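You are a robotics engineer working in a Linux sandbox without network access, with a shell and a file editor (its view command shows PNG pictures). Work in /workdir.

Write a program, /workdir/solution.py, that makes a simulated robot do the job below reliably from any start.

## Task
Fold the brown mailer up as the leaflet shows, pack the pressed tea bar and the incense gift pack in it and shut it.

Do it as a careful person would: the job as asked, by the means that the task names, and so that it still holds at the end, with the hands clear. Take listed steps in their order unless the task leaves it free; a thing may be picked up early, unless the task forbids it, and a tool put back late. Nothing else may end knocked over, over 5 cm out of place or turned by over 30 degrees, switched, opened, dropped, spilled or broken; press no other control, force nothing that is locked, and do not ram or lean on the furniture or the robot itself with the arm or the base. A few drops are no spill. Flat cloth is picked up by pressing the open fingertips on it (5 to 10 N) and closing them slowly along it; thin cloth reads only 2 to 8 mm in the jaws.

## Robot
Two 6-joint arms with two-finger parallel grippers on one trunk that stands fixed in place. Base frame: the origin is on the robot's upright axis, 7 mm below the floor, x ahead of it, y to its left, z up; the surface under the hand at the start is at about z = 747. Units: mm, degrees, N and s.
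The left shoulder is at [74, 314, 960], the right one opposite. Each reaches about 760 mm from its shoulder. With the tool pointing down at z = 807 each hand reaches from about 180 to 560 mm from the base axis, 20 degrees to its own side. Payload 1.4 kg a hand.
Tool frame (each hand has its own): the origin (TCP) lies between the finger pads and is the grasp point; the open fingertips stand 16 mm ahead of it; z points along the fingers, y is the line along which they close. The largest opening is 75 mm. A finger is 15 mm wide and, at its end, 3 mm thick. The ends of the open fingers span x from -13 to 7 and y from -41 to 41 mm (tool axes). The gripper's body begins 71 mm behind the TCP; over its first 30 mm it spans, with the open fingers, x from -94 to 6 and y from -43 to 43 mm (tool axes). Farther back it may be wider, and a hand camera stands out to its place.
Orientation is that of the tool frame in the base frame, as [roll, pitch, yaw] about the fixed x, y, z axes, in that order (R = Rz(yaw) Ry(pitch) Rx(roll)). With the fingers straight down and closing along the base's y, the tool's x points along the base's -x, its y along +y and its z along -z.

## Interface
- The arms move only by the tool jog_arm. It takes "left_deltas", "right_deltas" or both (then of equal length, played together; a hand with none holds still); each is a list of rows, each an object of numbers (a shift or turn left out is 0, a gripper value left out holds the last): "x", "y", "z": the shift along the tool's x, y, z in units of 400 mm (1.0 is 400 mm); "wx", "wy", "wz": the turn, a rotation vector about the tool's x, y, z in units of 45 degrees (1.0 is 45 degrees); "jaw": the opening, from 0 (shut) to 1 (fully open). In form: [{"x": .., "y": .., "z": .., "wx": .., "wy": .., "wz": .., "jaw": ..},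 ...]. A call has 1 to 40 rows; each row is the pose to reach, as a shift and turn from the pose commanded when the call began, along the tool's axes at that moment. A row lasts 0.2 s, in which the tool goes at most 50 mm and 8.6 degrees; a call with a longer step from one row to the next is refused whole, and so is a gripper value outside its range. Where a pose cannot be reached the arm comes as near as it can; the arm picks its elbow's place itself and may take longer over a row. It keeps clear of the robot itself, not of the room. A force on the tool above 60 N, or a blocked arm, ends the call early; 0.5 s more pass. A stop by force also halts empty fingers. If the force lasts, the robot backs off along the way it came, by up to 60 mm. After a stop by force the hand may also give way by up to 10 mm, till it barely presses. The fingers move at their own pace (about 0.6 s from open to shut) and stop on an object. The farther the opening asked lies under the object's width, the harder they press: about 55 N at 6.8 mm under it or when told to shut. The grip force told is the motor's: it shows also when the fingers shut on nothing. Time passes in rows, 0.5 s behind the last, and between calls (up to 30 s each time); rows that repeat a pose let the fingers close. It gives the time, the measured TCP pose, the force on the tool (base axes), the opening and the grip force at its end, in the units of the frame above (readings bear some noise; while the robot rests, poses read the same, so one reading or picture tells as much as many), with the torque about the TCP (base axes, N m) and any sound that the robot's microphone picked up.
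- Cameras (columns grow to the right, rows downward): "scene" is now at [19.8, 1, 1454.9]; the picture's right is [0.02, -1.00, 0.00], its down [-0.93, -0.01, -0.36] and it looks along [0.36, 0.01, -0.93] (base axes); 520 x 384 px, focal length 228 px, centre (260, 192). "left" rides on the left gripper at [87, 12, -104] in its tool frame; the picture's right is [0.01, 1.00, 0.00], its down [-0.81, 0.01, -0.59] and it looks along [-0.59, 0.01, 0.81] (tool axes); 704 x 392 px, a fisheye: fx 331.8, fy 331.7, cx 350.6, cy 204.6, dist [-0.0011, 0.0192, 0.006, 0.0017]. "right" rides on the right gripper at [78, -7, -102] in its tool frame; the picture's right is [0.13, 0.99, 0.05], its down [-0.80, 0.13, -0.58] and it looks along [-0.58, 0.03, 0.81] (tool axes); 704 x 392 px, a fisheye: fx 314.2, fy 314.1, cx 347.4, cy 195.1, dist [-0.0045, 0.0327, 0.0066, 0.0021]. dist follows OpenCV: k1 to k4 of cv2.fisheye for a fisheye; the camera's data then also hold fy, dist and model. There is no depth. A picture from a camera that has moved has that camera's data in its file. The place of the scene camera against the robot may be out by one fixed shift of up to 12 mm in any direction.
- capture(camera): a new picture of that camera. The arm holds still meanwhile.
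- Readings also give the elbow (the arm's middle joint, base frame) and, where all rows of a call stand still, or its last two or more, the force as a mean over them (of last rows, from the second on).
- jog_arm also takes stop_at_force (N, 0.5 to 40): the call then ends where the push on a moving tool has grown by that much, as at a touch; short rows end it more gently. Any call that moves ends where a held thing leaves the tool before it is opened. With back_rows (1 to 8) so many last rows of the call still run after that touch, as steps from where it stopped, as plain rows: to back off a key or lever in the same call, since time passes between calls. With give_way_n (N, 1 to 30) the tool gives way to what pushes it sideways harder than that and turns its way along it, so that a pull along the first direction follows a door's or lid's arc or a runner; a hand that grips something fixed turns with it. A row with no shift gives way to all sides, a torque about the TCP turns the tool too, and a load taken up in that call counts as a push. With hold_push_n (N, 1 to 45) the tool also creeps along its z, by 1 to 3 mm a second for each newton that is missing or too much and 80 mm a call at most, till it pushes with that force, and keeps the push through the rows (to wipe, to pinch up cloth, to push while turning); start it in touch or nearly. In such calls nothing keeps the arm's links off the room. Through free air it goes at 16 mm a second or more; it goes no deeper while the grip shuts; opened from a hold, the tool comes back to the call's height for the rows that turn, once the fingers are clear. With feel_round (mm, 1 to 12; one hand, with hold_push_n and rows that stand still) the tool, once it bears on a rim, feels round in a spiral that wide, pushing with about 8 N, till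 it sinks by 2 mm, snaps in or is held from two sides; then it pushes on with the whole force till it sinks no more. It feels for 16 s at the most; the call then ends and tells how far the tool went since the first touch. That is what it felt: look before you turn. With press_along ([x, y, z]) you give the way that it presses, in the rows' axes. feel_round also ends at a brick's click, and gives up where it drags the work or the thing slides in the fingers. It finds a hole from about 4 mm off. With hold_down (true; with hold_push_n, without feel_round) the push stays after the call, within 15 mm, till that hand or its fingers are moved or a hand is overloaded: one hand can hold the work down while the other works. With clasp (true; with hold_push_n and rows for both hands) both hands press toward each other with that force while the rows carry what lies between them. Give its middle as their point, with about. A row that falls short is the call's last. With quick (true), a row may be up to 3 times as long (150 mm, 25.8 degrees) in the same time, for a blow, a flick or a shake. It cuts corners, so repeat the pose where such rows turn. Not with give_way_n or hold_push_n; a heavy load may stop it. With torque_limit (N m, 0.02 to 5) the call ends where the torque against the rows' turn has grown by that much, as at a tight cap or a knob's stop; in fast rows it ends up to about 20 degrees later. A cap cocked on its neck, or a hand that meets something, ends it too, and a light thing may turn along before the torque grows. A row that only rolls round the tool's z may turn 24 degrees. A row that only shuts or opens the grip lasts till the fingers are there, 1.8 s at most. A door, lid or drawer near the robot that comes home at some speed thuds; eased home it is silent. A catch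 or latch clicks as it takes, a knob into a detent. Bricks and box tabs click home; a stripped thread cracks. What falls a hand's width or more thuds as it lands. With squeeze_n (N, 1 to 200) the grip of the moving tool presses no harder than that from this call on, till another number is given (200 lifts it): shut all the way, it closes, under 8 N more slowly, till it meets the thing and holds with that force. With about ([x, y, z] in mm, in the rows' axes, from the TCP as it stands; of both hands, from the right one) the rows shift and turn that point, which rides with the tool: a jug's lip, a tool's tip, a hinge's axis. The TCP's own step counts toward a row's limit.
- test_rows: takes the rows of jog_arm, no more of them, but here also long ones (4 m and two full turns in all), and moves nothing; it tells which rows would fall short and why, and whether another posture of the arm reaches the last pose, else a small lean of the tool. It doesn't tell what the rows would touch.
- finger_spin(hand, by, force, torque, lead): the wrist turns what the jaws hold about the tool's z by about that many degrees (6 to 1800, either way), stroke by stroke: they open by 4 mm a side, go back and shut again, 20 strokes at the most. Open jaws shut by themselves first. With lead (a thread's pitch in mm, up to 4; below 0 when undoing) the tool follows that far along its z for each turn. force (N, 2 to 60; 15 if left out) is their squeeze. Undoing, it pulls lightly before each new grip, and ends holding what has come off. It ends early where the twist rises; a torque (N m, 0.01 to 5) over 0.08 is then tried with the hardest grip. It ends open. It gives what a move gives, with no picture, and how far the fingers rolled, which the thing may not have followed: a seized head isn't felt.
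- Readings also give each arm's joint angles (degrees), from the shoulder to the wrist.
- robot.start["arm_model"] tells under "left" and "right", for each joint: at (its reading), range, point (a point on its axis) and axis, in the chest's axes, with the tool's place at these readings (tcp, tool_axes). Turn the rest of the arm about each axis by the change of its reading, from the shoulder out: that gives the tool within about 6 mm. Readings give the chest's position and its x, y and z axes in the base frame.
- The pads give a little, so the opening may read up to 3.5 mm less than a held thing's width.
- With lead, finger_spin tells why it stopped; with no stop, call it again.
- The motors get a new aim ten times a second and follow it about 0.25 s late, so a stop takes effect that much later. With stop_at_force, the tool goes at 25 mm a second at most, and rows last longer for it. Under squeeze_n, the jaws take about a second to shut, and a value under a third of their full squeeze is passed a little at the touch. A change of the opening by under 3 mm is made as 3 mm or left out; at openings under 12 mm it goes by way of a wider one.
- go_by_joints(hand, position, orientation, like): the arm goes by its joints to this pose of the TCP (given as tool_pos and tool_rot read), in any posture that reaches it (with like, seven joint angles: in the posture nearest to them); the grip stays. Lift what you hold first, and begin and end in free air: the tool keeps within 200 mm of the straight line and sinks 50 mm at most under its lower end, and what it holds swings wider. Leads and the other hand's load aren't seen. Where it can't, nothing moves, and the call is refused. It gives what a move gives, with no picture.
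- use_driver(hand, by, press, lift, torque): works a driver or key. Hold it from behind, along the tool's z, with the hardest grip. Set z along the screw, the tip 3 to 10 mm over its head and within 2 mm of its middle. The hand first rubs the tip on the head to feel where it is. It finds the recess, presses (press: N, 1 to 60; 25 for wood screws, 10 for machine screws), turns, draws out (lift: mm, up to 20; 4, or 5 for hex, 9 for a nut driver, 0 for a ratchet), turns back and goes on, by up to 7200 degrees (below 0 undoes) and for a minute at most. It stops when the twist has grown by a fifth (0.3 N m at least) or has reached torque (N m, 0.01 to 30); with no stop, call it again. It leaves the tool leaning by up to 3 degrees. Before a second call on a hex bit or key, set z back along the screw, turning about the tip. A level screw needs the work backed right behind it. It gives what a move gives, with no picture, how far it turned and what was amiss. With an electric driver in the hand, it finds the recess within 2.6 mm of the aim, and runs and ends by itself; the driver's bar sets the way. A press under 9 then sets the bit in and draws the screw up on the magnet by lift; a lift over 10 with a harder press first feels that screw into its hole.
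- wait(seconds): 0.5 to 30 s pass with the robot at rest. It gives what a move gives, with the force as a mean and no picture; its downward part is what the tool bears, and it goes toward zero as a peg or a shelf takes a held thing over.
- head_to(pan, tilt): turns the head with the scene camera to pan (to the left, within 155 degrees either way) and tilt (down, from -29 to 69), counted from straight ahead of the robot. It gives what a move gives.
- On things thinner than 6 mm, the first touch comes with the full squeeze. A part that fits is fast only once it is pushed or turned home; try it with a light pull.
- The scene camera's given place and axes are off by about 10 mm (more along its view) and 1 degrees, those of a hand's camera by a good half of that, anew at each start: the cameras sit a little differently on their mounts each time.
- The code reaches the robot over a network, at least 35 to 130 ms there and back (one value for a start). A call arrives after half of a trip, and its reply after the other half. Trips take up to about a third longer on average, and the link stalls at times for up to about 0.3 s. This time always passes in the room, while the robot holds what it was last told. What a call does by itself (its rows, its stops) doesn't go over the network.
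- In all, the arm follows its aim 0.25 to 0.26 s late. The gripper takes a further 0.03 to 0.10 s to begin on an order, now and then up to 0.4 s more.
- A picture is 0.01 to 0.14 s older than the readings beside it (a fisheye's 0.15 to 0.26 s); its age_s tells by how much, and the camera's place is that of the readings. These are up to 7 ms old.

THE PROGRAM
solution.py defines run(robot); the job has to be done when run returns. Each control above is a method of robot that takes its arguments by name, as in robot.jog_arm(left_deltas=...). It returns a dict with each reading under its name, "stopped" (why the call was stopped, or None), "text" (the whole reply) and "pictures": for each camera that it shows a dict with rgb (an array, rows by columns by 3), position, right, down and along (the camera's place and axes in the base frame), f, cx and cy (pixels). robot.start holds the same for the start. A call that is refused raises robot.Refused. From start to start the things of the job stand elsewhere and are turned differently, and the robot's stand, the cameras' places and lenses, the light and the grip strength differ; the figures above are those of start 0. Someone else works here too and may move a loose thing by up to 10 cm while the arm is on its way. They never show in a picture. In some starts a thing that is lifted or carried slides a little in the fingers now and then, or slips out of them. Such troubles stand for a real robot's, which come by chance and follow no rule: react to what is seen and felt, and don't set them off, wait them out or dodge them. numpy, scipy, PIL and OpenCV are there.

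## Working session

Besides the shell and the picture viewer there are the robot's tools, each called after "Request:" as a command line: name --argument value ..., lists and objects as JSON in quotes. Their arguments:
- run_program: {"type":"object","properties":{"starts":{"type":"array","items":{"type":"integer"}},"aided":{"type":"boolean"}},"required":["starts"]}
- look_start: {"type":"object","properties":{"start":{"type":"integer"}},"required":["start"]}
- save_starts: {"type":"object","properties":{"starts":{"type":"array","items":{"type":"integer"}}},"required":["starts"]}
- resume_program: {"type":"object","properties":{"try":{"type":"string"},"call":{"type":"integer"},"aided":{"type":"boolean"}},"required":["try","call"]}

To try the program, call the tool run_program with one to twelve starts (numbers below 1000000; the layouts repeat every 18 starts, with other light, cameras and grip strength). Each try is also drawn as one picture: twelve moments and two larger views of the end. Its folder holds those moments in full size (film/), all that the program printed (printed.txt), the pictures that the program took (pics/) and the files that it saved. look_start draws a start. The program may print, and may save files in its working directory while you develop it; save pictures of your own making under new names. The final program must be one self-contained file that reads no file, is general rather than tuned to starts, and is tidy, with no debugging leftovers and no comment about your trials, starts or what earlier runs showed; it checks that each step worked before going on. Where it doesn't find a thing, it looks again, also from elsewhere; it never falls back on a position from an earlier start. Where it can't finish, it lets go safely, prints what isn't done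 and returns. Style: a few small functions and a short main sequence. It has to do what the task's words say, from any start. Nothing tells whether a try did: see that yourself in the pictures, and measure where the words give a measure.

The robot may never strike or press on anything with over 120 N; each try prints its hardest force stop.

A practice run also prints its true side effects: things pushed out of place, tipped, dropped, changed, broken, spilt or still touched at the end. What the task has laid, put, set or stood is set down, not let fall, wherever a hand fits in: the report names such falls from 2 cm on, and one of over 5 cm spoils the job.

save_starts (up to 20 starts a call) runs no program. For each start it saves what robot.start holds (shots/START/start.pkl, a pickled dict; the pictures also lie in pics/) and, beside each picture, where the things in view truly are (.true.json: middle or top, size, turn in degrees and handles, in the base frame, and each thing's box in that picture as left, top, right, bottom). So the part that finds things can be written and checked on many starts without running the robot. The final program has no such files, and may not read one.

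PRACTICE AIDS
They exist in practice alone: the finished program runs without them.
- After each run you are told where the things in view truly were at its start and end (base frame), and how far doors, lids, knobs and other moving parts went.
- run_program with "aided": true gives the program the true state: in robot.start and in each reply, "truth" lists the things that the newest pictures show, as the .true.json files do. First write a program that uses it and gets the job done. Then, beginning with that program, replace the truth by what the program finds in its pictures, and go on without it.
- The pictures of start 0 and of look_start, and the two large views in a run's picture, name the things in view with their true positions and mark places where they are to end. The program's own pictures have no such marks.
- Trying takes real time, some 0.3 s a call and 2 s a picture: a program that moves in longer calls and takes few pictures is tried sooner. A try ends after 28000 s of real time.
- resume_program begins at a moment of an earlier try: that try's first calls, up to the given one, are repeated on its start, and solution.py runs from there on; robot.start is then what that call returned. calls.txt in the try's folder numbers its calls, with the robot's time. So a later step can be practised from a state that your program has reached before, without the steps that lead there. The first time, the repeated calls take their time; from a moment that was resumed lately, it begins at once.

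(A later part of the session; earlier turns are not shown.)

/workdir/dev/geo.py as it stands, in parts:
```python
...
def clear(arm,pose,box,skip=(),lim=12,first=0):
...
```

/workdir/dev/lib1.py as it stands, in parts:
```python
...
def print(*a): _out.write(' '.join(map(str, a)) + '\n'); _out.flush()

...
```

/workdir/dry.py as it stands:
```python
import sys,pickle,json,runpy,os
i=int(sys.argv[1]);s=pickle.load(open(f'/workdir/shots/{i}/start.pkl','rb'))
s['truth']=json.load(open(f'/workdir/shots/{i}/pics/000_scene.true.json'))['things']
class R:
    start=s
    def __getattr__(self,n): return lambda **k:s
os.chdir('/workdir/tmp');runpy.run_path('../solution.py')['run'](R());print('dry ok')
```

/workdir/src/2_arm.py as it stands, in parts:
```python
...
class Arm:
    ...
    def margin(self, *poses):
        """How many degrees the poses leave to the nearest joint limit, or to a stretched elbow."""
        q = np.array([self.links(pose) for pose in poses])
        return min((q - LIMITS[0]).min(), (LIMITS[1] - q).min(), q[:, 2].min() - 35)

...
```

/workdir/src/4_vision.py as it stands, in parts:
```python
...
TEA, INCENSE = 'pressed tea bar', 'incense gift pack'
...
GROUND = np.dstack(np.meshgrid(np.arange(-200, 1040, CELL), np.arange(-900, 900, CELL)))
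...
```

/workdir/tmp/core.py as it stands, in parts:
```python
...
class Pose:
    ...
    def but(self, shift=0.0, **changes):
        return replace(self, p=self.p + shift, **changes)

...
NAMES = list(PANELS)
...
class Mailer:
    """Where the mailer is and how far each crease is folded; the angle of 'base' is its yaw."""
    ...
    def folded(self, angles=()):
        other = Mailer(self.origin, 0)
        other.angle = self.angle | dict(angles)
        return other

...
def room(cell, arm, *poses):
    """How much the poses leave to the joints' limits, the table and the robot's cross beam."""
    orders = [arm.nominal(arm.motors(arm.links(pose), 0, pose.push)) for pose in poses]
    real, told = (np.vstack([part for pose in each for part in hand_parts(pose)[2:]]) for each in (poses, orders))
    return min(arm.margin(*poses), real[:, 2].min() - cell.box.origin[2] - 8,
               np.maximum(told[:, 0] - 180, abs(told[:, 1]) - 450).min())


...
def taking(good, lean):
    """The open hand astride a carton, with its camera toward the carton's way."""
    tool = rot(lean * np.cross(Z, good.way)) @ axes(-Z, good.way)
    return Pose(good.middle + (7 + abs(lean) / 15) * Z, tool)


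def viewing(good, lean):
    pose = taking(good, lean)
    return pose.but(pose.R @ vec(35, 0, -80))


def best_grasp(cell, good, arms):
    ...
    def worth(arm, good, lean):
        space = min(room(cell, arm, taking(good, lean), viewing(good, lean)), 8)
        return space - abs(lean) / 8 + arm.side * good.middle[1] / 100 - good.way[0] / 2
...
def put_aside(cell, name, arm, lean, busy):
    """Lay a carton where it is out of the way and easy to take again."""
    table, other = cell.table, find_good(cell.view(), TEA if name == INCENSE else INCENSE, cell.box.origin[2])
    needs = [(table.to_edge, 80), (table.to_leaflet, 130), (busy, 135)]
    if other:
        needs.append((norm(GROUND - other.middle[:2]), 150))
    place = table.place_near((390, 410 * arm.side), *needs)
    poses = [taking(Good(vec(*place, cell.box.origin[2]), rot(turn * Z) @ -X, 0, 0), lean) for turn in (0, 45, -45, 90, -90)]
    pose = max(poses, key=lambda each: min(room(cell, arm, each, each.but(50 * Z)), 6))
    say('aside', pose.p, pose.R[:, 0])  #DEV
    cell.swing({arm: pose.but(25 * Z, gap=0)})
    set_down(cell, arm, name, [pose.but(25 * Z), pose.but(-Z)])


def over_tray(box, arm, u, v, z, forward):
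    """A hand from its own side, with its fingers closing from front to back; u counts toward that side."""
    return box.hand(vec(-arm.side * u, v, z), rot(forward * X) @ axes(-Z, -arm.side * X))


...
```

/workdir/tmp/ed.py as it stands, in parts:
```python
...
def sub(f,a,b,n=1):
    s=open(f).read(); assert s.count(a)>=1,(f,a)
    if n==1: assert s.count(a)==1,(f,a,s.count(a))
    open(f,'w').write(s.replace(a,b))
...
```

```bash
cd /workdir && cat tmp/dry.py; cat mk oo; cat dev/full.py; cat dev/geo.py; cat tmp/ed.py; ls dev
```

```text
import sys; sys.path[:0]=['dev','tmp']
from geo import *
from m3 import start_view
import core,inspect
from scipy.spatial import cKDTree
VERB=len(sys.argv)>2
core.say=(lambda *a:print('   ',*a)) if VERB else (lambda *a:print('   ',*a) if a[0] in('places','MISHAP','shove','pry','push') else None); core.snap=core.mark=lambda *a:None
FEET=[((577,241),(640,-175)),((619,200),(626,-210)),((685,112),(735,-305)),((650,95),(608,-322)),((626,402),(668,-14)),((598,385),(735,0)),((634,-49),(463,-433)),((640,262),(689,-154)),((633,228),(598,-185)),((685,-80),(647,-514)),((692,252),(755,-157)),((703,157),(843,-220)),((622,101),(675,-350)),((710,182),(762,-238)),((647,-77),(619,-500)),((605,402),(622,-35)),((797,105),(818,-315)),((696,175),(745,-245))]
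def tent(k,z):
    a,b=[vec(*p,z) for p in FEET[k]]; n=np.cross(unit(a-b),Z)
    return ConvexHull(vec(a,b,a+193*n,b+193*n,a+96*n+265*Z,b+96*n+265*Z)).equations
def pts(parts):
    return np.vstack([(p[:,None]*s+p[None]*(1-s)).reshape(-1,3) for p in parts for s in (0,.25,.5)])
def armpts(a,pose):
    return np.vstack([np.linspace(p[:27],p[27:],6).reshape(-1,3) for p in arm_parts(a,pose)[1:]])
class Rob:
    class Refused(Exception): pass
class Dry(Cell):
    def __init__(s,k):
        T=truth(k); m=T['brown mailer']; z=m['foot_top_z'][0]; s.robot=Rob; s.clicks=0
        s.left,s.right=s.arms=(L,R); s.box=Mailer((*m['centre'][:2],z),m['yaw']); s.log={}; s.untouched=False
        for a in s.arms: a.aim=a.read=s.rest_pose(a)
        v=start_view(pickle.load(open(f'shots/{k}/start.pkl','rb'))); v.doubt=vec(10,10,14,1,1,1); fit(s.box,[v],doubts(),(45,30,20,12,6,4,3)); s.v=v
        s.tent=tent(k,z); s.k=k
        s.goods={n:Good(vec(*T[n]['centre'][:2],z),rot(T[n]['yaw']*Z)@X,*T[n]['size'][:2]) for n in (TEA,INCENSE)}
    def view(s,arm=None): return s.v
    def put(s,name,key,val):
        d=s.log.setdefault(name,{}); d[key]=min(d.get(key,(999,'')),(val,s.info))
    def play(s,tracks,**k):
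        names=[f.function for f in inspect.stack(0)]
        name='/'.join(n for n in names[::-1] if n not in("follow","play",'move','swing','approach','grip','<module>','<lambda>','fold','job') and not n.startswith(('fold_front_','close_sides','fold_ears','fold_wings','pack','make_room')))
        for row in zip(*tracks.values()):
            P={a:a.aim for a in s.arms}
            for a,(q,aim) in zip(tracks,row):
                a.aim=aim; a.read=aim.but(gap=aim.gap or (45 if any(n in names for n in('pick','set_down','lay_in','put_aside')) else 58 if 'pry' in names else 9)); P[a]=a.nominal(q).but(gap=a.read.gap)
                s.info=f'{a.name[0]}{P[a].p.round().astype(int)} f{norm(aim.push[:3]):.0f} {names[1]}'
                s.put(name,'margin',min((q-LIMITS[0]).min(),(LIMITS[1]-q).min(),q[2]-30))
                o=a.order(q,np.zeros(6),aim); H=pts(hand_parts(o)); s.put(name,'beam',norm(np.maximum(np.maximum(vec(0,-420,830)-H,H-vec(178,420,890)),0)).min())
                qq=a.solve(o); s.put(name,'cmd',min((qq-LIMITS[0]).min(),(LIMITS[1]-qq).min()))
                H=np.r_[pts(hand_parts(P[a])),armpts(a,P[a])]
                s.put(name,'leaflet',(H@s.tent[:,:3].T+s.tent[:,3]).max(1).min()); s.put(name,'wall',600-abs(H[:,1]).max())
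                if not any(n in names for n in('pick','set_down','lay_in','put_aside')):
                    for g in s.goods.values():
                        l=(H-g.middle)@np.c_[g.way,np.cross(Z,g.way),Z]; s.put(name,'good',(abs(l)-(g.length/2,g.width/2,17)).max(1).min())
            if norm(P[L].p-P[R].p)<330:
                A,B=[np.r_[pts(hand_parts(P[a])),armpts(a,P[a])] for a in s.arms]; s.put(name,'arms',cKDTree(A).query(B,distance_upper_bound=60)[0].min())
    def wait(s,t): s.clicks+=1
    def follow(s,stages,**k):
        for st in stages: s.move(st,**k)
    def glance(s,*a): pass
    def back_off(s): raise Trouble('mishap')
    def find_blank(s): raise StopIteration
    def look(s,expected=()):
        Cell.look(s,expected); s.untouched=False
core.estimate=lambda views,m,e,t:m.folded(e)
core.find_good=lambda v,n,z:c.goods[n]
_sd=core.set_down
def set_down(cell,arm,name,path):
    _sd(cell,arm,name,path); cell.goods[name]=replace(cell.goods[name],middle=vec(*path[-1].p[:2],cell.box.origin[2]),way=unit(path[-1].R[:,0]*(1,1,0)))
core.set_down=set_down
_sh=core.shove
def shove(cell):
    _sh(cell); cell.box.origin[0]+=25*np.sign(380-cell.box.at(0,-80,0)[0])
core.shove=shove
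_w=core.way_to
def way_to(*a):
    r=_w(*a)
    if inspect.stack(0)[1].function=='carry':
      for b in r:
        H=b.outline(); c.put('blank','leaflet',(H@c.tent[:,:3].T+c.tent[:,3]).max(1).min())
    return r
core.way_to=way_to
LIM=dict(margin=0,cmd=.2,beam=1,leaflet=20,wall=-120,good=10,arms=12)
def job(k):
    global c
    c=Dry(k); print('LAYOUT',k)
    try: c.survey(FIRST_LOOKS+MORE_LOOKS)
    except StopIteration: pass
    c.survey=c.find_blank=c.note=lambda *a:None; Rob.head_to=lambda **k:None
    T0=Table(c.v,c.box); G=np.dstack([GROUND,np.full(GROUND.shape[:2],c.box.origin[2]+1)]); T0.to_edge=T0.to_edge+200*(k in(8,16)); T0.to_leaflet=distance_to((G@c.tent[:,:3].T+c.tent[:,3]).max(2)<0); core.Table=lambda *a:T0
    try:
        for n,f in STEPS[:STOP]: f(c)
    except Trouble as e: print('  TROUBLE',n,e)
    for n,d in c.log.items():
        bad=' '.join(f'{k}:{v:.0f}({i})' for k,(v,i) in d.items() if v<LIM[k])
        if bad: print('  ',n,bad)
import os
STOP=int(os.environ.get('STOP',99))
for k in eval(sys.argv[1]): job(k)
#!/usr/bin/env python3
# mk final | mk EXP [RUNDIR STATE]
import sys,glob,base64,zlib,pickle,os
os.chdir('/workdir')
s=''.join(open(f).read() for f in sorted(glob.glob('src/*.py')))
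open('tmp/core.py','w').write(s)
if sys.argv[1]=='final': s=''.join(l for l in s.splitlines(True) if '#DEV' not in l)
else:
    st=None
    if len(sys.argv)>2:
        d=glob.glob('runs/%s*'%sys.argv[2])[0];b=open(f'{d}/state_{sys.argv[3]}.pkl','rb').read();st=base64.b64encode(zlib.compress(b));print('resume',d[5:],pickle.loads(b)['n'])
    s+=open('dev/hooks.py').read()+f'STATE = {st}\n'+open(f'dev/{sys.argv[1]}.py').read()
compile(s,'solution.py','exec');open('solution.py','w').write(s)
#!/bin/bash
./o $1 ${2:-300} | grep -v "^good\|   gap \|^aside\|MARK\|closer\|^pick\|fold_ear\|^==" | python3 -c "
import sys,re
for l in sys.stdin:
    if '| true' in l and 'err' in l:
        a,b=l.split('| true'); a=re.sub(r'[RL][fb]e=-?\d+ ','',a); l=a+'|'+b
    l=re.sub(r' +',' ',l).replace('[ ','[').replace('pics ','p')
    print(l[:200].rstrip(),end=' ' if l.startswith('>') else '\n')
"
def trial(c):
    steps(c); c.park(); c.wait(20); snap(c,'s')
import sys,json,glob,pickle
sys.path.insert(0,'/workdir/tmp')
from core import *
np.set_printoptions(precision=1,suppress=True,linewidth=200)
L,R=Arm('left',1),Arm('right',-1)
def truth(k):
    T={}
    for f in glob.glob(f'/workdir/shots/{k}/pics/*.true.json'):
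        for t in json.load(open(f))['things']: T[t['name']]=t
    return T
def cloud(pose):
    out=[]
    for part in hand_parts(pose):
        for s in np.linspace(0,.5,6): out.append((part[:,None]*s+part[None]*(1-s)).reshape(-1,3))
    return np.vstack(out)
def beam_clear(pose):
    P=cloud(pose); d=np.maximum(np.maximum(vec(0,-420,830)-P,P-vec(170,420,890)),0); return norm(d).min()
def apart(a,b):
    from scipy.spatial import cKDTree
    return cKDTree(cloud(a)).query(cloud(b))[0].min()
from scipy.spatial import ConvexHull
_g=np.mgrid[-230:231:4,-115:275:4].reshape(2,-1).T
_n=PANEL_MAP[2*_g[:,1]+600,2*_g[:,0]+600]
CARD=np.r_[np.c_[_g,np.full(len(_g),1.5)][_n<255],RIM]; CARD_N=np.r_[_n[_n<255],RIM_PANEL]
PN=['f+','f-','body','neck','cam','upper','fore','wrist','motor']
def card_points(box):
    T,S=map(np.array,zip(*box.frames().values())); return S[CARD_N]+np.einsum('nij,nj->ni',T[CARD_N],CARD)
def clear(arm,pose,box,skip=(),lim=12,first=0):
    P=card_points(box); out={}
    for n,part in list(zip(PN,hand_parts(pose)+arm_parts(arm,pose)))[first:]:
        E=ConvexHull(part).equations; d=(P@E[:,:3].T+E[:,3]).max(1)-1.5
        for k in np.unique(CARD_N[d<lim]):
            if NAMES[k] not in skip: out[n,NAMES[k]]=round(d[CARD_N==k].min())
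        if n not in('f+','f-') and part[:,2].min()-box.origin[2]<lim: out[n,'table']=round(part[:,2].min()-box.origin[2])
    return ' '.join('%s/%s:%d'%(a,b if isinstance(b,str) else b[0]+'LR'[b[1]>0],v) for (a,b),v in out.items())
V='src/4_vision.py'; C='src/5_cell.py'; M='src/6_moves.py'; G='src/7_goods.py'; J='src/8_job.py'; A='src/2_arm.py'; B='src/3_mailer.py'; H='dev/hooks.py'
def sub(f,a,b,n=1):
    s=open(f).read(); assert s.count(a)>=1,(f,a)
    if n==1: assert s.count(a)==1,(f,a,s.count(a))
    open(f,'w').write(s.replace(a,b))
def between(f,a,b,new):
    s=open(f).read(); i=s.index(a); j=s.index(b,i+1) if b else len(s)
    open(f,'w').write(s[:i]+new+s[j:])
e1.py
e10.py
e2.py
e3.py
e4.py
e5.py
e6.py
e7.py
e8.py
e9.py
full.py
geo.py
hooks.py
lib0.py
lib1.py
p1.py
roll.py
t1.py
t10.py
t11.py
t12.py
t13.py
t14.py
t15.py
t2.py
t3.py
t4.py
t5.py
t6.py
t7.py
t8.py
t9.py
```

```bash
cd /workdir && cp -r src tmp/src_ctx7 && sed -i 's/np.linspace(p\[:27\],p\[27:\],6)/np.linspace(p[:27],p[27:54],6)/' tmp/dry.py && ./mk full && (OMP_NUM_THREADS=1 python3 tmp/dry.py "range(9)" > tmp/d1.txt 2>&1 & OMP_NUM_THREADS=1 python3 tmp/dry.py "range(9,18)" > tmp/d2.txt 2>&1; wait); cat tmp/d1.txt tmp/d2.txt | cut -c1-200; cat dev/hooks.py
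```

```text
LAYOUT 0
    places [352. -16.] [430.   0.]
    shove right [190. -51.   0.] [0. 1. 0.] 65 5.480910425844348
    pry left [ 75.  -54.    1.5] [-1.  0.  0.] 4.652231172852851
    push left [-30.  -54.    1.5] [-1.  0.  0.] 8
Traceback (most recent call last):
  File "/workdir/tmp/dry.py", line 89, in <module>
    for k in eval(sys.argv[1]): job(k)
                                ~~~^^^
  File "/workdir/tmp/dry.py", line 82, in job
    for n,f in STEPS[:STOP]: f(c)
                             ~^^^
  File "/workdir/tmp/core.py", line 1853, in shut
    fold(cell, move, {'lid': 91, 'tuck': 88}, slack=6)
    ~~~~^^^^^^^^^^^^^^^^^^^^^^^^^^^^^^^^^^^^^^^^^^^^^^
  File "/workdir/tmp/core.py", line 1748, in fold
    move(cell)
    ~~~~^^^^^^
  File "/workdir/tmp/core.py", line 1852, in move
    shut_lid(cell)
    ~~~~~~~~^^^^^^
  File "/workdir/tmp/core.py", line 1560, in shut_lid
    cell.follow(swing + [on_lid(74, 20, 50, 3), on_lid(82, 0, 56, 3)], 22, speed=5, turn=3)
    ~~~~~~~~~~~^^^^^^^^^^^^^^^^^^^^^^^^^^^^^^^^^^^^^^^^^^^^^^^^^^^^^^^^^^^^^^^^^^^^^^^^^^^^
TypeError: Dry.follow() takes 2 positional arguments but 3 were given
LAYOUT 9
    places [384.   0.] [438.   0.]
    pry right [ 30.  -54.    1.5] [1. 0. 0.] 25.503839299886934
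    push left [ 75.  -54.    1.5] [1. 0. 0.] 8
Traceback (most recent call last):
  File "/workdir/tmp/dry.py", line 89, in <module>
    for k in eval(sys.argv[1]): job(k)
                                ~~~^^^
  File "/workdir/tmp/dry.py", line 82, in job
    for n,f in STEPS[:STOP]: f(c)
                             ~^^^
  File "/workdir/tmp/core.py", line 1853, in shut
    fold(cell, move, {'lid': 91, 'tuck': 88}, slack=6)
    ~~~~^^^^^^^^^^^^^^^^^^^^^^^^^^^^^^^^^^^^^^^^^^^^^^
  File "/workdir/tmp/core.py", line 1748, in fold
    move(cell)
    ~~~~^^^^^^
  File "/workdir/tmp/core.py", line 1852, in move
    shut_lid(cell)
    ~~~~~~~~^^^^^^
  File "/workdir/tmp/core.py", line 1560, in shut_lid
    cell.follow(swing + [on_lid(74, 20, 50, 3), on_lid(82, 0, 56, 3)], 22, speed=5, turn=3)
    ~~~~~~~~~~~^^^^^^^^^^^^^^^^^^^^^^^^^^^^^^^^^^^^^^^^^^^^^^^^^^^^^^^^^^^^^^^^^^^^^^^^^^^^
TypeError: Dry.follow() takes 2 positional arguments but 3 were given
# ---------------------------------------------------------------- DEV HOOKS
import pickle, base64, zlib, traceback, time, builtins, sys, types
np.set_printoptions(precision=1, suppress=True, linewidth=200)
_out = open('out.txt', 'w')
_all = open('all.txt', 'w')
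def say(*a, loud=True):
    for f in (_out, _all)[not loud:]: f.write(' '.join('%.1f' % x if isinstance(x, float) else str(x) for x in a) + '\n'); f.flush()
TN = {'front wall': 'front', 'back wall': 'back', 'lid': 'lid', 'tuck flap': 'tuck'}
for _s, _k in (('left', -1), ('right', 1)):
    for _a, _b in (('front ear', 'front ear'), ('back ear', 'back ear'), ('outer wall', 'outer'), ('wall top', 'top'), ('inner wall', 'inner'), ('lid wing', 'wing')): TN[_s + ' ' + _a] = (_b, _k)
def sn(n): return {'front': 'F', 'back': 'B', 'lid': 'Lid', 'tuck': 'Tk', 'base': 'yaw'}[n] if isinstance(n, str) else 'LR'[n[1] > 0] + ''.join(w[0] for w in n[0].split())
def angs(a): return ' '.join('%s=%.0f' % (sn(n), a[n]) for n in NAMES if n in a and abs(a[n]) > 1.5)
class Spy:
    def __init__(s, robot):
        s.r = robot; s.n = 0; s.start = robot.start; s.Refused = robot.Refused; s.T = {}; s.A = {}; s.pics = []; s.c = None; s.verbose = 0; s.shown = {}; s.take(robot.start)
    def take(s, r):
        new = {}
        for t in r.get('truth', []):
            s.T[t['name']] = t
            if 'now' in t: new[TN[t['name'][13:]]] = t['now']
        m = s.T.get('brown mailer')
        for wall, end in (('front', -1), ('back', 1)):
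            for t in r.get('truth', []):
                if wall not in new and t['name'].endswith(wall + ' ear') and m and m['tilt'] < 1:
                    ax = np.array(t['axis']) @ rot(m['yaw'] * Z); ax = ax * (1 if ax[2] > 0 else -1)
                    if ax[2] > .2: new[wall] = atan2d(ax[2], end * ax[1])
        s.A |= new
        m = s.T.get('brown mailer')
        if m: new['M'] = (int(m['centre'][0]), int(m['centre'][1]), int(m['centre'][2]), int(m['yaw']), m['tilt'])
        for k, n in (('T', TEA), ('I', INCENSE)):
            if n in s.T: t = s.T[n]; new[k] = (*map(round, t['centre']), round(t['yaw']), t.get('tilt'))
        ch = {k: v for k, v in new.items() if (v != s.shown.get(k) if k in ('M', 'T', 'I') else abs(v - s.shown.get(k, 0)) > .7)}
        s.shown |= ch
        return ' '.join('%s%s' % (k, v) if k in ('M', 'T', 'I') else ('%s=%.1f' if k[0] in ('top', 'inner') else '%s=%.0f') % (sn(k), v) for k, v in ch.items())
    def __getattr__(s, name):
        def call(**kw):
            r = getattr(s.r, name)(**kw); s.n += 1; tr = s.take(r)
            if name == 'capture': s.pics.append((s.n, kw['camera'], r['pictures'][kw['camera']]))
            ex = [l for l in r['text'].split('\n') if not l.startswith(('left_', 'right_', 'left joints', 'right joints', 'chest', 'head', 'clock', 'stops so'))] if name != 'capture' else []
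            if ex or name != 'capture' or tr:
                o = []
                if s.c and s.c.box and name == 'jog_arm':
                    s.c.note(r); b = s.c.box
                    for a in s.c.arms:
                        if a.name + '_deltas' in kw: o.append('%s%s F%s g%.1f/%.0f' % (a.name[0], (a.pose.p - b.origin) @ b.axes, (np.array(r[a.name + '_force']) @ b.axes).round().astype(int), a.read.gap, r[a.name+'_gripper_force']))
                say(s.n, *o, '|', tr, *ex, loud=bool(ex or s.verbose))
            return r
        return call
FITS = []
_fit = fit
def fit(mailer, views, doubt, *a):
    before = (mailer.origin.copy(), dict(mailer.angle)); vs = [(v.lens, v.eye, v.axes, v.pivot, v.doubt, np.packbits(v.hidden), v.raw) for v in views]
    r = _fit(mailer, views, doubt, *a)
    FITS.append(dict(n=SPY.n, before=before, after=(mailer.origin.copy(), dict(mailer.angle)), views=vs, poses=[(v.eye, v.axes) for v in views], doubt=doubt, args=a, truth=dict(SPY.A), T=SPY.T.get('brown mailer'), result=r))
    return r
_vi = View.__init__
def _init(s, p): _vi(s, p); s.raw = p['rgb']
View.__init__ = _init
def pack_state(c):
    P = lambda p: None if p is None else (p.p, p.R, p.gap, p.push)
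    d = {k: v for k, v in c.__dict__.items() if k not in ('robot', 'left', 'right', 'arms', 'reply', 'box', 'surveys', 'table')}
    return dict(d=d, table=c.table and (c.table.to_edge.clip(0,250).astype(np.uint8), (c.table.to_leaflet/2).clip(0,250).astype(np.uint8), c.table.outline), box=c.box and (c.box.origin, c.box.angle), surveys=[(p, [(a.name, q, w, P(s)) for a, q, w, s in S]) for p, S in c.surveys], A=SPY.A, T=SPY.T,
                arms=[(a.errors, a.way, a.mount, P(a.aim), P(a.command), a.adrift) for a in c.arms], n=SPY.n)
def mark(c, name):
    c.wait(0.5); say('MARK', name, SPY.n); pickle.dump(pack_state(c), open(f'state_{name}.pkl', 'wb'))
def restore(c):
    s = pickle.loads(zlib.decompress(base64.b64decode(STATE))); c.__dict__ |= s['d']; SPY.n += s['n']; SPY.A = s['A'] | SPY.A; SPY.T = s['T'] | SPY.T
    c.head = (*c.head, None)[:3]
    c.box = Mailer(s['box'][0], 0); c.box.angle = s['box'][1]
    if s.get('table'): c.table = Table.__new__(Table); c.table.to_edge, c.table.to_leaflet, c.table.outline = s['table'][0].astype(np.float32), 2 * s['table'][1].astype(np.float32), s['table'][2]
    c.surveys = [(p, [(getattr(c, a), q, w, Pose(*x)) for a, q, w, x in S]) for p, S in s['surveys']]
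    for a, (e, w, m, aim, cmd, ad) in zip(c.arms, s['arms']): a.errors, a.way, a.mount, a.aim, a.command, a.adrift = e, w, m, Pose(*aim), Pose(*cmd), ad
def snap(c, *cams):
    for k in cams: c.robot.capture(camera={'s': 'scene', 'l': 'left', 'r': 'right'}[k]); say('  pic', len(SPY.pics) - 1, k, loud=False)
def run(robot):
    global SPY
    SPY = Spy(robot); c = SPY.c = Cell(SPY)
    try:
        if STATE: restore(c)
        trial(c)
    except Exception: say(traceback.format_exc())
    finally:
        say('END', SPY.n, '| true', angs(SPY.A)); pickle.dump((SPY.pics, FITS, LOOKS), open('log.pkl', 'wb'))
def report(c):
    m = SPY.T.get('brown mailer'); b = c.box
    if not m: return say('  look', SPY.n, 'pics', len(SPY.pics) - 3, b.quality, b.origin[:2], angs(b.angle))
    d = {n: b.angle[n] - SPY.A[n] for n in SPY.A if abs(b.angle[n] - SPY.A[n]) > 4}
    new = {n: a for n, a in SPY.A.items() if abs(a - LAST.get(n, 0)) > 1.5}; LAST.update(new)
    say('  look', SPY.n, 'pics', len(SPY.pics) - 3, b.quality, b.origin[:2], '%.0f' % b.angle['base'], 'err', b.origin[:2] - m['centre'][:2], '%.1f' % wrap(b.angle['base'] - m['yaw']), angs(d), '| true', angs(new))
LAST = {}; LOOKS = []
_look = Cell.look
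def look(c, expected=()):
    v, SPY.verbose = SPY.verbose, 0
    try: _look(c, expected); report(c)
    finally: SPY.verbose = v
Cell.look = look
_est = estimate
def estimate(views, mailer, expected, turns):
    rec = dict(n=SPY.n, before=(mailer.origin.copy(), dict(mailer.angle)), expected=expected, turns=turns, views=[(v.lens, v.eye, v.axes, v.pivot, v.doubt, np.packbits(v.hidden), v.raw, np.packbits(v.on_table)) for v in views], truth=dict(SPY.A), T=SPY.T.get('brown mailer'))
    r = _est(views, mailer, expected, turns); rec['after'] = r and (r.origin.copy(), dict(r.angle)); LOOKS.append(rec)
    if not r: say('  NO ESTIMATE', SPY.n, len(SPY.pics) - 3)
    return r
LOUD = set()
def _wrap(name):
    f = globals()[name]
    def g(c, *a, **k):
        if name in LOUD or name in TOP: say('>', name, *[getattr(x, 'name', x) for x in a if isinstance(x, (int, str, Arm))], '@%d' % SPY.n)
        v = SPY.verbose; SPY.verbose = v or name in LOUD
        try: return f(c, *a, **k)
        finally: SPY.verbose = v
    globals()[name] = g
TOP = 'sink_tabs raise_side raise_front overfold_front raise_back overfold_back fold_ear bend_side roll_side press_ears press_home lay_in put_aside draw_near fold_wing fold_tuck shut_lid'.split()
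for _n in TOP + ['pry', 'hold', 'carry']: _wrap(_n)
def steps(c, a=0, b=99):
    for name, step in STEPS[a:b]:
        say('==', name, 't', c.reply['clock']); step(c)
        if name == 'find the blank':
            m = SPY.T.get('brown mailer'); say('cal', m and c.box.origin - m['centre'], [len(s) for _, s in c.surveys], np.sqrt((c.misses[22:].reshape(-1, 6) ** 2).mean(0))); mark(c, 'cal')
        if name == 'make room for it': mark(c, 'room')
```

```bash
cd /workdir && sed -i 's/def follow(s,stages,\*\*k)/def follow(s,stages,limit=0,**k)/' tmp/dry.py && cat > dd <<'E'
#!/bin/bash
(OMP_NUM_THREADS=1 python3 tmp/dry.py "${1:-range(9)}" > tmp/d1.txt 2>&1 & OMP_NUM_THREADS=1 python3 tmp/dry.py "${2:-range(9,18)}" > tmp/d2.txt 2>&1; wait); cat tmp/d1.txt tmp/d2.txt | grep -v "places\|pry \|push " | cut -c1-200
E
chmod +x dd; ./dd
```

```text
LAYOUT 0
    shove right [190. -51.   0.] [0. 1. 0.] 65 5.480910425844348
   blank leaflet:-2(r[ 381 -217  897] f0 swing)
LAYOUT 1
   blank leaflet:-2(r[ 411 -299  891] f0 swing)
LAYOUT 2
LAYOUT 3
    shove right [224.  30.   0.] [-1. -0. -0.] 95 14.833333333333334
  TROUBLE pack the incense gift pack the incense gift pack is not in the mailer
   blank leaflet:17(r[ 332 -414  891] f0 swing)
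   carry margin:-3(r[337 104 815] f0 move)
LAYOUT 4
LAYOUT 5
  TROUBLE pack the incense gift pack the incense gift pack is not in the mailer
LAYOUT 6
   reach_and_raise/raise_front/hold arms:11(r[361   7 825] f0 move)
   reach_and_raise/raise_front/let_go arms:9(r[361  -8 843] f0 move)
   blank leaflet:20(r[ 405 -325  892] f0 swing)
   raise_back leaflet:17(r[ 347 -232  746] f0 move)
   fold_ear leaflet:20(r[ 478 -156  795] f0 swing)
   close_side/bend_side beam:0(r[376 -72 793] f10 move)
   wing/fold_wing leaflet:6(r[ 469 -142  845] f0 swing)
LAYOUT 7
LAYOUT 8
LAYOUT 9
LAYOUT 10
  TROUBLE pack the pressed tea bar the pressed tea bar is not in the mailer
LAYOUT 11
   pick margin:-3(r[ 587 -379  754] f0 move)
LAYOUT 12
LAYOUT 13
   blank leaflet:2(r[ 450 -222  892] f0 swing)
LAYOUT 14
   carry margin:-2(l[ 337 -101  818] f0 move)
LAYOUT 15
    shove right [190. -51.   0.] [0. 1. 0.] 95 9.468332540199595
    shove left [-190.  -51.    0.] [0. 1. 0.] 65 13.190161527165932
   blank leaflet:-2(r[ 391 -310  897] f0 swing)
LAYOUT 16
LAYOUT 17
```

```bash
cd /workdir && python3 tmp/dry.py "[3,5,10]" v 2>&1 | grep "LAYOUT\|pick\|aside\|TROUBLE\|packed" | cut -c1-220
```

```text
LAYOUT 3
    pick incense gift pack left Good(middle=array([317., 190., 741.]), way=array([-0.6,  0.8,  0. ]), length=118.0, width=37.0) 0 52.82413378636643
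    aside [296. 368. 748.] [-1.  0.  0.]
    pick pressed tea bar right Good(middle=array([ 335., -452.,  741.]), way=array([-0.8, -0.6,  0. ]), length=97.0, width=48.0) 0 56.16100633730977
    packed at [-0.  11.5  0. ]
    pick incense gift pack left Good(middle=array([296., 368., 741.]), way=array([-1.,  0.,  0.]), length=118.0, width=37.0) -15 40.9720983629868
    aside [324. 344. 749.] [-1.   0.   0.3]
    pick incense gift pack left Good(middle=array([324., 344., 741.]), way=array([-1.,  0.,  0.]), length=118.0, width=37.0) -15 40.54855379044301
    aside [324. 344. 749.] [-1.   0.   0.3]
    pick incense gift pack left Good(middle=array([324., 344., 741.]), way=array([-1.,  0.,  0.]), length=118.0, width=37.0) -15 40.54855379044301
    aside [324. 344. 749.] [-1.   0.   0.3]
    pick incense gift pack left Good(middle=array([324., 344., 741.]), way=array([-1.,  0.,  0.]), length=118.0, width=37.0) -15 40.54855379044301
    aside [324. 344. 749.] [-1.   0.   0.3]
    pick incense gift pack left Good(middle=array([324., 344., 741.]), way=array([-1.,  0.,  0.]), length=118.0, width=37.0) -15 40.54855379044301
    aside [324. 344. 749.] [-1.   0.   0.3]
    pick incense gift pack left Good(middle=array([324., 344., 741.]), way=array([-1.,  0.,  0.]), length=118.0, width=37.0) -15 40.54855379044301
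    aside [324. 344. 749.] [-1.   0.   0.3]
  TROUBLE pack the incense gift pack the incense gift pack is not in the mailer
LAYOUT 5
    pick pressed tea bar right Good(middle=array([ 391., -323.,  730.]), way=array([-0.9, -0.4, -0. ]), length=95.0, width=47.0) 0 54.73895842759016
    aside [ 412. -404.  737.] [-1.  0.  0.]
    pick pressed tea bar right Good(middle=array([ 412., -404.,  730.]), way=array([-1.,  0.,  0.]), length=95.0, width=47.0) 0 48.8019556291286
    packed at [-0.  11.5  0. ]
    pick incense gift pack left Good(middle=array([259., 338., 730.]), way=array([-0.6, -0.8, -0. ]), length=112.0, width=35.0) -15 16.163697043592578
    aside [320. 268. 738.] [-1.   0.   0.3]
    pick incense gift pack left Good(middle=array([320., 268., 730.]), way=array([-1.,  0.,  0.]), length=112.0, width=35.0) -15 43.16286827221818
    aside [320. 268. 738.] [-1.   0.   0.3]
    pick incense gift pack left Good(middle=array([320., 268., 730.]), way=array([-1.,  0.,  0.]), length=112.0, width=35.0) -15 43.16286827221818
    aside [320. 268. 738.] [-1.   0.   0.3]
    pick incense gift pack left Good(middle=array([320., 268., 730.]), way=array([-1.,  0.,  0.]), length=112.0, width=35.0) -15 43.16286827221818
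    aside [320. 268. 738.] [-1.   0.   0.3]
    pick incense gift pack left Good(middle=array([320., 268., 730.]), way=array([-1.,  0.,  0.]), length=112.0, width=35.0) -15 43.16286827221818
    aside [320. 268. 738.] [-1.   0.   0.3]
    pick incense gift pack left Good(middle=array([320., 268., 730.]), way=array([-1.,  0.,  0.]), length=112.0, width=35.0) -15 43.16286827221818
    aside [320. 268. 738.] [-1.   0.   0.3]
  TROUBLE pack the incense gift pack the incense gift pack is not in the mailer
LAYOUT 10
    pick pressed tea bar left Good(middle=array([349., 276., 748.]), way=array([-0.5, -0.8, -0. ]), length=84.0, width=42.0) 0 51.626671906924415
    aside [292. 364. 755.] [-1.  0.  0.]
    pick incense gift pack right Good(middle=array([ 490., -360.,  748.]), way=array([-1. ,  0.1,  0. ]), length=124.0, width=39.0) 0 32.302886255153155
    aside [ 388. -412.  755.] [-1.  0.  0.]
    pick pressed tea bar left Good(middle=array([292., 364., 748.]), way=array([-1.,  0.,  0.]), length=84.0, width=42.0) -15 36.96978288165232
    aside [320. 336. 756.] [-1.   0.   0.3]
    pick pressed tea bar left Good(middle=array([320., 336., 748.]), way=array([-1.,  0.,  0.]), length=84.0, width=42.0) -15 40.004577534666
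    aside [320. 336. 756.] [-1.   0.   0.3]
    pick pressed tea bar left Good(middle=array([320., 336., 748.]), way=array([-1.,  0.,  0.]), length=84.0, width=42.0) -15 40.004577534666
    aside [320. 336. 756.] [-1.   0.   0.3]
    pick pressed tea bar left Good(middle=array([320., 336., 748.]), way=array([-1.,  0.,  0.]), length=84.0, width=42.0) -15 40.004577534666
    aside [320. 336. 756.] [-1.   0.   0.3]
    pick pressed tea bar left Good(middle=array([320., 336., 748.]), way=array([-1.,  0.,  0.]), length=84.0, width=42.0) -15 40.004577534666
    aside [320. 336. 756.] [-1.   0.   0.3]
    pick pressed tea bar left Good(middle=array([320., 336., 748.]), way=array([-1.,  0.,  0.]), length=84.0, width=42.0) -15 40.004577534666
    aside [320. 336. 756.] [-1.   0.   0.3]
  TROUBLE pack the pressed tea bar the pressed tea bar is not in the mailer
```

```bash
cd /workdir && python3 - <<'E'
import sys; sys.path.insert(0,'tmp')
from ed import *
sub(G,"space = min(room(cell, arm, taking(good, lean), viewing(good, lean)), 8)","space = min(room(cell, arm, taking(good, lean)), room(cell, arm, viewing(good, lean)) + 7, 8)")
sub(G,"needs = [(table.to_edge, 80), (table.to_leaflet, 130), (busy, 135)]","needs = [(table.to_edge, 80), (table.to_leaflet, 130), (busy, 135), (2 * GROUND[..., 0], 2 * 336)]")
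E
./mk full
cat > tmp/c1.py <<'E'
import sys; sys.path[:0]=['dev','tmp']
from geo import *
box=Mailer((396,0,740),-90).folded({n:90 for n in NAMES[1:]}|{'lid':3,'tuck':12,('wing',1):0,('wing',-1):0,'back':88})
for arm in (L,R):
  for name,width in ((TEA,48),(TEA,42),(INCENSE,37)):
    forward, path = ((12, ((-8, 98), (0, 50), (34 - width / 2, 12))) if name == TEA else (-4, ((-24, 90), (-24, 60), (-3.5 - width / 2, 9))))
    P=[(210,path[0][0],35),(200,*path[0]),(100,*path[0])]+[(0,*p) for p in path]
    if name==TEA: P+=[(0,*p) for p in ((16 - width, 80), (22 - width, 11), (51 - width, 11), (16 - width, 85))]
    for p in P:
        pose=over_tray(box,arm,*p,forward).but(gap=width+8*(p[0]==0)); print(arm.name[0],name[:3],p,round(arm.margin(pose)),clear(arm,pose,box,lim=10))
E
python3 tmp/c1.py
```

```text
l pre (210, -8, 35) 50 
l pre (200, -8, 98) 52 
l pre (100, -8, 98) 46 
l pre (0, -8, 98) 35 
l pre (0, 0, 50) 43 
l pre (0, 10.0, 12) 45 f+/back:10 f+/lid:6 f-/base:3 f-/front:1 motor/tuck:-4
l pre (0, -32, 80) 40 
l pre (0, -26, 11) 52 f-/base:2 f-/front:-2
l pre (0, 3, 11) 46 f-/base:2 f-/front:-6 motor/tuck:2
l pre (0, -32, 85) 39 
l pre (210, -8, 35) 50 
l pre (200, -8, 98) 52 
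l pre (100, -8, 98) 46 
l pre (0, -8, 98) 35 
l pre (0, 0, 50) 43 
l pre (0, 13.0, 12) 44 f+/back:10 f+/lid:6 f-/base:3 f-/front:6 motor/tuck:-7
l pre (0, -26, 80) 40 
l pre (0, -20, 11) 51 f-/base:2 f-/front:-6
l pre (0, 9, 11) 45 f+/lid:10 f-/base:2 f-/front:2 motor/tuck:-4
l pre (0, -26, 85) 39 
l inc (210, -24, 35) 46 
l inc (200, -24, 90) 35 
l inc (100, -24, 90) 29 
l inc (0, -24, 90) 18 
l inc (0, -24, 60) 23 f-/front:3 motor/tuck:0
l inc (0, -22.0, 9) 31 f+/base:4 f-/base:7 f-/front:-7 motor/lid:-3 motor/tuck:-18 motor/wingR:1
r pre (210, -8, 35) 50 
r pre (200, -8, 98) 52 
r pre (100, -8, 98) 46 
r pre (0, -8, 98) 35 
r pre (0, 0, 50) 43 
r pre (0, 10.0, 12) 45 f+/base:3 f+/front:1 f-/back:10 f-/lid:6 motor/tuck:-4
r pre (0, -32, 80) 40 
r pre (0, -26, 11) 52 f+/base:2 f+/front:-2
r pre (0, 3, 11) 46 f+/base:2 f+/front:-6 motor/tuck:2
r pre (0, -32, 85) 39 
r pre (210, -8, 35) 50 
r pre (200, -8, 98) 52 
r pre (100, -8, 98) 46 
r pre (0, -8, 98) 35 
r pre (0, 0, 50) 43 
r pre (0, 13.0, 12) 44 f+/base:3 f+/front:6 f-/back:10 f-/lid:6 motor/tuck:-7
r pre (0, -26, 80) 40 
r pre (0, -20, 11) 51 f+/base:2 f+/front:-6
r pre (0, 9, 11) 45 f+/base:2 f+/front:2 f-/lid:10 motor/tuck:-4
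r pre (0, -26, 85) 39 
r inc (210, -24, 35) 46 
r inc (200, -24, 90) 35 
r inc (100, -24, 90) 29 
r inc (0, -24, 90) 18 
r inc (0, -24, 60) 23 f+/front:3 motor/tuck:0
r inc (0, -22.0, 9) 31 f+/base:7 f+/front:-7 f-/base:4 motor/lid:-3 motor/tuck:-18 motor/wingL:1
```

```bash
cd /workdir && sed -n '/^def taking/,/^def pick/p;/^def over_tray/,$p' tmp/src_ctx6/7_goods.py; ls runs | tail -20; grep -n "lay_in" runs/051_start17*/all.txt runs/054_start6*/all.txt runs/054_start3*/all.txt
```

```text
def taking(good, lean, offset=0.0):
    """The open hand astride a carton, with its camera toward the carton's way."""
    tool = rot(lean * np.cross(Z, good.way)) @ axes(-Z, good.way)
    return Pose(good.middle - offset * good.way + (7 + abs(lean) / 15) * Z, tool)


def pick(cell, name, leans, offset=0.0):
def over_tray(box, arm, u, v, z, forward):
    """A hand from its own side, with its fingers closing from front to back; u counts toward that side."""
    return box.hand(vec(-arm.side * u, v, z), rot(forward * X) @ axes(-Z, -arm.side * X))


def lay_in(cell, name):
    """Lay a carton along the tray: the tea against the back wall, the incense in front of it."""
    box = cell.box
    arm, _ = pick(cell, name, (0,), 18)
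    width = arm.read.gap
    forward, path = ((12, ((-8, 98), (0, 50), (34 - width / 2, 12))) if name == TEA else
                     (-4, ((-24, 90), (-24, 60), (-3.5 - width / 2, 9))))

    def at(u, v, z):
        return over_tray(box, arm, u, v, z, forward)
    cell.swing({arm: at(210, path[0][0], 35)})
    still_held(arm, name)
    cell.move({arm: [at(200, *path[0]), at(-30, *path[0])]}, speed=20)
    set_down(cell, arm, name, [at(-30, *point) for point in path])
    if name == TEA:
        shift = ((16 - width, 80), (22 - width, 11), (51 - width, 11), (16 - width, 85))
        cell.move({arm: [at(-12, *point) for point in shift]}, speed=8)
    cell.move({arm: arm.aim.but(box.axes @ vec(-200 * arm.side, -20, 20))})
046_start17
047_start17
048_start17
049_start10
049_start15
049_start17
049_start6
050_start15
051_start0
051_start10
051_start17
051_start6
052_start6
053_start6
054_start0
054_start1
054_start11
054_start15
054_start3
054_start6
runs/051_start17/all.txt:409:> lay_in pressed tea bar 18 @421
runs/051_start17/all.txt:437:> lay_in incense gift pack -4 @444
runs/054_start6/all.txt:441:> lay_in pressed tea bar @451
runs/054_start6/all.txt:470:> lay_in incense gift pack @475
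runs/054_start3/all.txt:397:> lay_in pressed tea bar @409
runs/054_start3/all.txt:426:> lay_in incense gift pack @433
```

```bash
cd /workdir && cat > tmp/c1.py <<'E'
import sys; sys.path[:0]=['dev','tmp']
from geo import *
for B,T in ((88,12),(85,8)):
  box=Mailer((396,0,740),-90).folded({n:90 for n in NAMES[1:]}|{'lid':3,'tuck':T,('wing',1):0,('wing',-1):0,'back':B})
  arm=R
  for u in (30,0,-15,-30):
    for fw in (-4,0,4,8):
        pose=over_tray(box,arm,u,-22,9,fw).but(gap=37); print(B,u,fw,round(arm.margin(pose)),clear(arm,pose,box,lim=10,skip=('base',)))
E
python3 tmp/c1.py; ./a 054_start6 451 500 | cut -c1-170
```

```text
88 30 -4 36 f+/front:-3 motor/lid:-11 motor/tuck:-30 motor/wingL:0
88 30 0 41 f+/front:-7 motor/lid:-1 motor/tuck:-22 motor/wingL:8
88 30 4 46 f+/front:-11 motor/lid:7 motor/tuck:-10
88 30 8 51 f+/front:-9 motor/tuck:3
88 0 -4 31 f+/front:-3 motor/lid:-3 motor/tuck:-18 motor/wingL:1
88 0 0 36 f+/front:-7 motor/lid:6 motor/tuck:-8
88 0 4 42 f+/front:-11 motor/tuck:2
88 0 8 47 f+/front:-9
88 -15 -4 27 f+/front:-3 motor/lid:3 motor/tuck:-7 motor/wingL:6
88 -15 0 33 f+/front:-7 motor/tuck:3
88 -15 4 39 f+/front:-11
88 -15 8 43 f+/front:-9
88 -30 -4 21 f+/front:-3 f+/topL:6 f+/innerL:6 f-/back earL:8 f-/outerL:9 f-/topL:4 f-/innerL:4 motor/tuck:7
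88 -30 0 27 f+/front:-7 f+/front earL:9 f+/topL:6 f+/innerL:6 f-/topL:6 f-/innerL:6
88 -30 4 33 f+/front:-11 f+/front earL:8 f+/outerL:9 f+/topL:4 f+/innerL:4 f-/topL:6 f-/innerL:6
88 -30 8 38 f+/front:-9 f+/front earL:7 f+/outerL:8 f+/topL:3 f+/innerL:3 f-/topL:6 f-/innerL:6
85 30 -4 36 f+/front:-3 motor/lid:-7 motor/tuck:-22 motor/wingL:3
85 30 0 41 f+/front:-7 motor/lid:2 motor/tuck:-11
85 30 4 46 f+/front:-11 motor/tuck:1
85 30 8 51 f+/front:-9
85 0 -4 31 f+/front:-3 motor/lid:0 motor/tuck:-10 motor/wingL:4
85 0 0 36 f+/front:-7 motor/lid:9 motor/tuck:0
85 0 4 42 f+/front:-11
85 0 8 47 f+/front:-9
85 -15 -4 27 f+/front:-3 motor/lid:7 motor/tuck:1 motor/wingL:9
85 -15 0 33 f+/front:-7
85 -15 4 39 f+/front:-11
85 -15 8 43 f+/front:-9
85 -30 -4 21 f+/front:-3 f+/topL:6 f+/innerL:6 f-/back earL:8 f-/outerL:9 f-/topL:4 f-/innerL:4
85 -30 0 27 f+/front:-7 f+/front earL:9 f+/topL:6 f+/innerL:6 f-/topL:6 f-/innerL:6
85 -30 4 33 f+/front:-11 f+/front earL:8 f+/outerL:9 f+/topL:4 f+/innerL:4 f-/topL:6 f-/innerL:6
85 -30 8 38 f+/front:-9 f+/front earL:7 f+/outerL:8 f+/topL:3 f+/innerL:3 f-/topL:6 f-/innerL:6
451 | 
MARK side-1 451
== pack the pressed tea bar t 993.0
> lay_in pressed tea bar @451
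452 l[-281.4 23.6 159.6] F[0 -1 -1] g75.0/0 r[277.8 33.5 159. ] F[1 0 -1] g74.8/0 | 
453 l[-398.5 -142.7 218.5] F[-1 2 0] g75.0/0 r[400.6 -127.6 218.3] F[0 2 1] g74.8/0 | 
pick pressed tea bar right Good(middle=array([332. , -417.4, 741.2]), way=array([-0.1, 1. , 0. ]), length=83.29983520507812, width=36.0328254699707) 0 55.9
455 r[433.7 -46.5 113. ] F[0 -1 1] g74.8/0 | 
456 r[435.3 -43.4 74.4] F[-1 0 1] g74.8/0 | 
 closer Good(middle=array([334.5, -419. , 741.2]), way=array([-0.1, 1. , 0. ]), length=81.75897979736328, width=42.50791931152344)
458 r[437.5 -41.7 5.4] F[0 0 0] g74.8/0 | 
459 r[436.1 -43.6 3.2] F[1 0 0] g43.3/9 |
460 r[437.7 -41.1 27.8] F[1 0 -2] g43.3/8 |
 gap 43.3
461 r[210.2 -10.8 32.8] F[-1 2 0] g43.3/9 |
 gap 43.3
462 r[-30.9 -9.2 95.4] F[4 -2 -1] g43.2/8 |
 gap 43.2
463 r[-32.3 9.9 15.1] F[4 -5 2] g43.2/8 |
 gap 43.2
464 r[-32.1 11.5 16.5] F[1 -2 1] g51.5/0 | M(378, 1, 744, -91, 0)
465 r[-29.9 -7.6 96.8] F[0 0 -1] g51.5/0 | 
466 r[-9.8 -30.1 82.5] F[-2 2 0] g0.0/36 | M(385, 2, 744, -91, 0)
467 r[185. -48.6 105.2] F[-1 1 0] g0.0/36 | 
468 l[-277.8 24.6 148.4] F[0 -1 0] g75.0/0 r[279.1 35.3 147.8] F[0 -2 0] g74.8/0 | 
 look 471 pics 101 (841, [0, 0, 0]) [391.5 -0.5] -91 err [6.5 -2.5] -0.3 Rbe=-10 Lbe=-11 | true 
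472 l[-278. 14.3 156.6] F[-1 0 0] g75.0/0 r[279.7 30.9 157.4] F[0 0 -1] g74.8/0 | 
473 l[-397.9 -151.7 219.7] F[1 1 0] g75.0/0 r[401.7 -132.9 217.8] F[1 2 0] g74.8/0 | 
packed at [-17. 22.5 0. ]
475 | 
MARK pre 475
== pack the incense gift pack t 1046.6
> lay_in incense gift pack @475
476 l[-397.9 -151.7 219.7] F[0 2 0] g75.0/0 r[401.7 -132.9 217.8] F[0 2 1] g74.8/0 | 
477 l[-397.9 -151.7 219.7] F[0 2 1] g75.0/0 r[401.7 -132.9 217.8] F[-1 1 1] g74.8/0 | 
pick incense gift pack left Good(middle=array([354.1, 411.3, 741.2]), way=array([-1., -0., -0.]), length=115.99229431152344, width=18.276134490966797) 0 51.0
479 l[-411.3 -27.2 117.9] F[0 -3 0] g75.0/0 | 
480 l[-410.2 -29.4 77.2] F[0 0 0] g75.0/0 | 
 closer Good(middle=array([374. , 410.8, 741.2]), way=array([1., 0., 0.]), length=80.38121032714844, width=30.787433624267578)
482 l[-410.7 -10.2 76.7] F[-1 -2 0] g75.0/0 | 
 closer Good(middle=array([383.4, 410.9, 741.2]), way=array([1., 0., 0.]), length=61.286380767822266, width=30.722007751464844)
484 l[-410.9 -0.6 77. ] F[1 -3 0] g75.0/0 | 
 closer Good(middle=array([387.9, 411. , 741.2]), way=array([1., 0., 0.]), length=52.32527160644531, width=31.016000747680664)
486 l[-412. 3.7 7.2] F[0 1 2] g75.0/0 | 
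487 l[-411.2 2.5 5. ] F[0 0 1] g38.1/11 | 
488 l[-412.2 5.7 28.5] F[0 0 -1] g38.1/12 |
 gap 38.1
489 l[-208.5 -22.6 34.2] F[0 2 -1] g38.1/11 |
 gap 38.1
490 l[29.6 -23.8 90.1] F[-5 -4 -1] g38.1/12 |
 gap 38.1
491 l[30.3 -24. 21.3] F[-1 -1 7] g38.1/11 |
 gap 38.1
492 l[31.7 -22.3 22.1] F[0 0 2] g46.0/0 | M(384, 1, 744, -91, 0)
493 l[29.1 -24.8 87.5] F[-1 -1 -1] g46.1/0 | 
494 l[-170.9 -43.8 110.4] F[2 1 0] g46.1/0 | 
495 l[-279.2 22.8 149.5] F[1 0 -1] g75.0/0 r[278.9 38.2 148.3] F[1 0 0] g74.8/0 | 
 look 498 pics 109 (863, [0, 0, 216]) [390.5 -0.9] -92 err [6.5 -1.9] -0.7 Rbe=-10 Lbe=-11 | true 
499 l[-280. 22.5 158.9] F[1 1 0] g75.0/0 r[278.5 40.4 156.9] F[0 0 0] g74.8/0 | 
500 l[-395.5 -153.7 220.2] F[1 2 1] g75.0/0 r[402.5 -130. 219.6] F[0 1 0] g74.8/0 | 
packed at [-24.7 -18.6 0. ]
```

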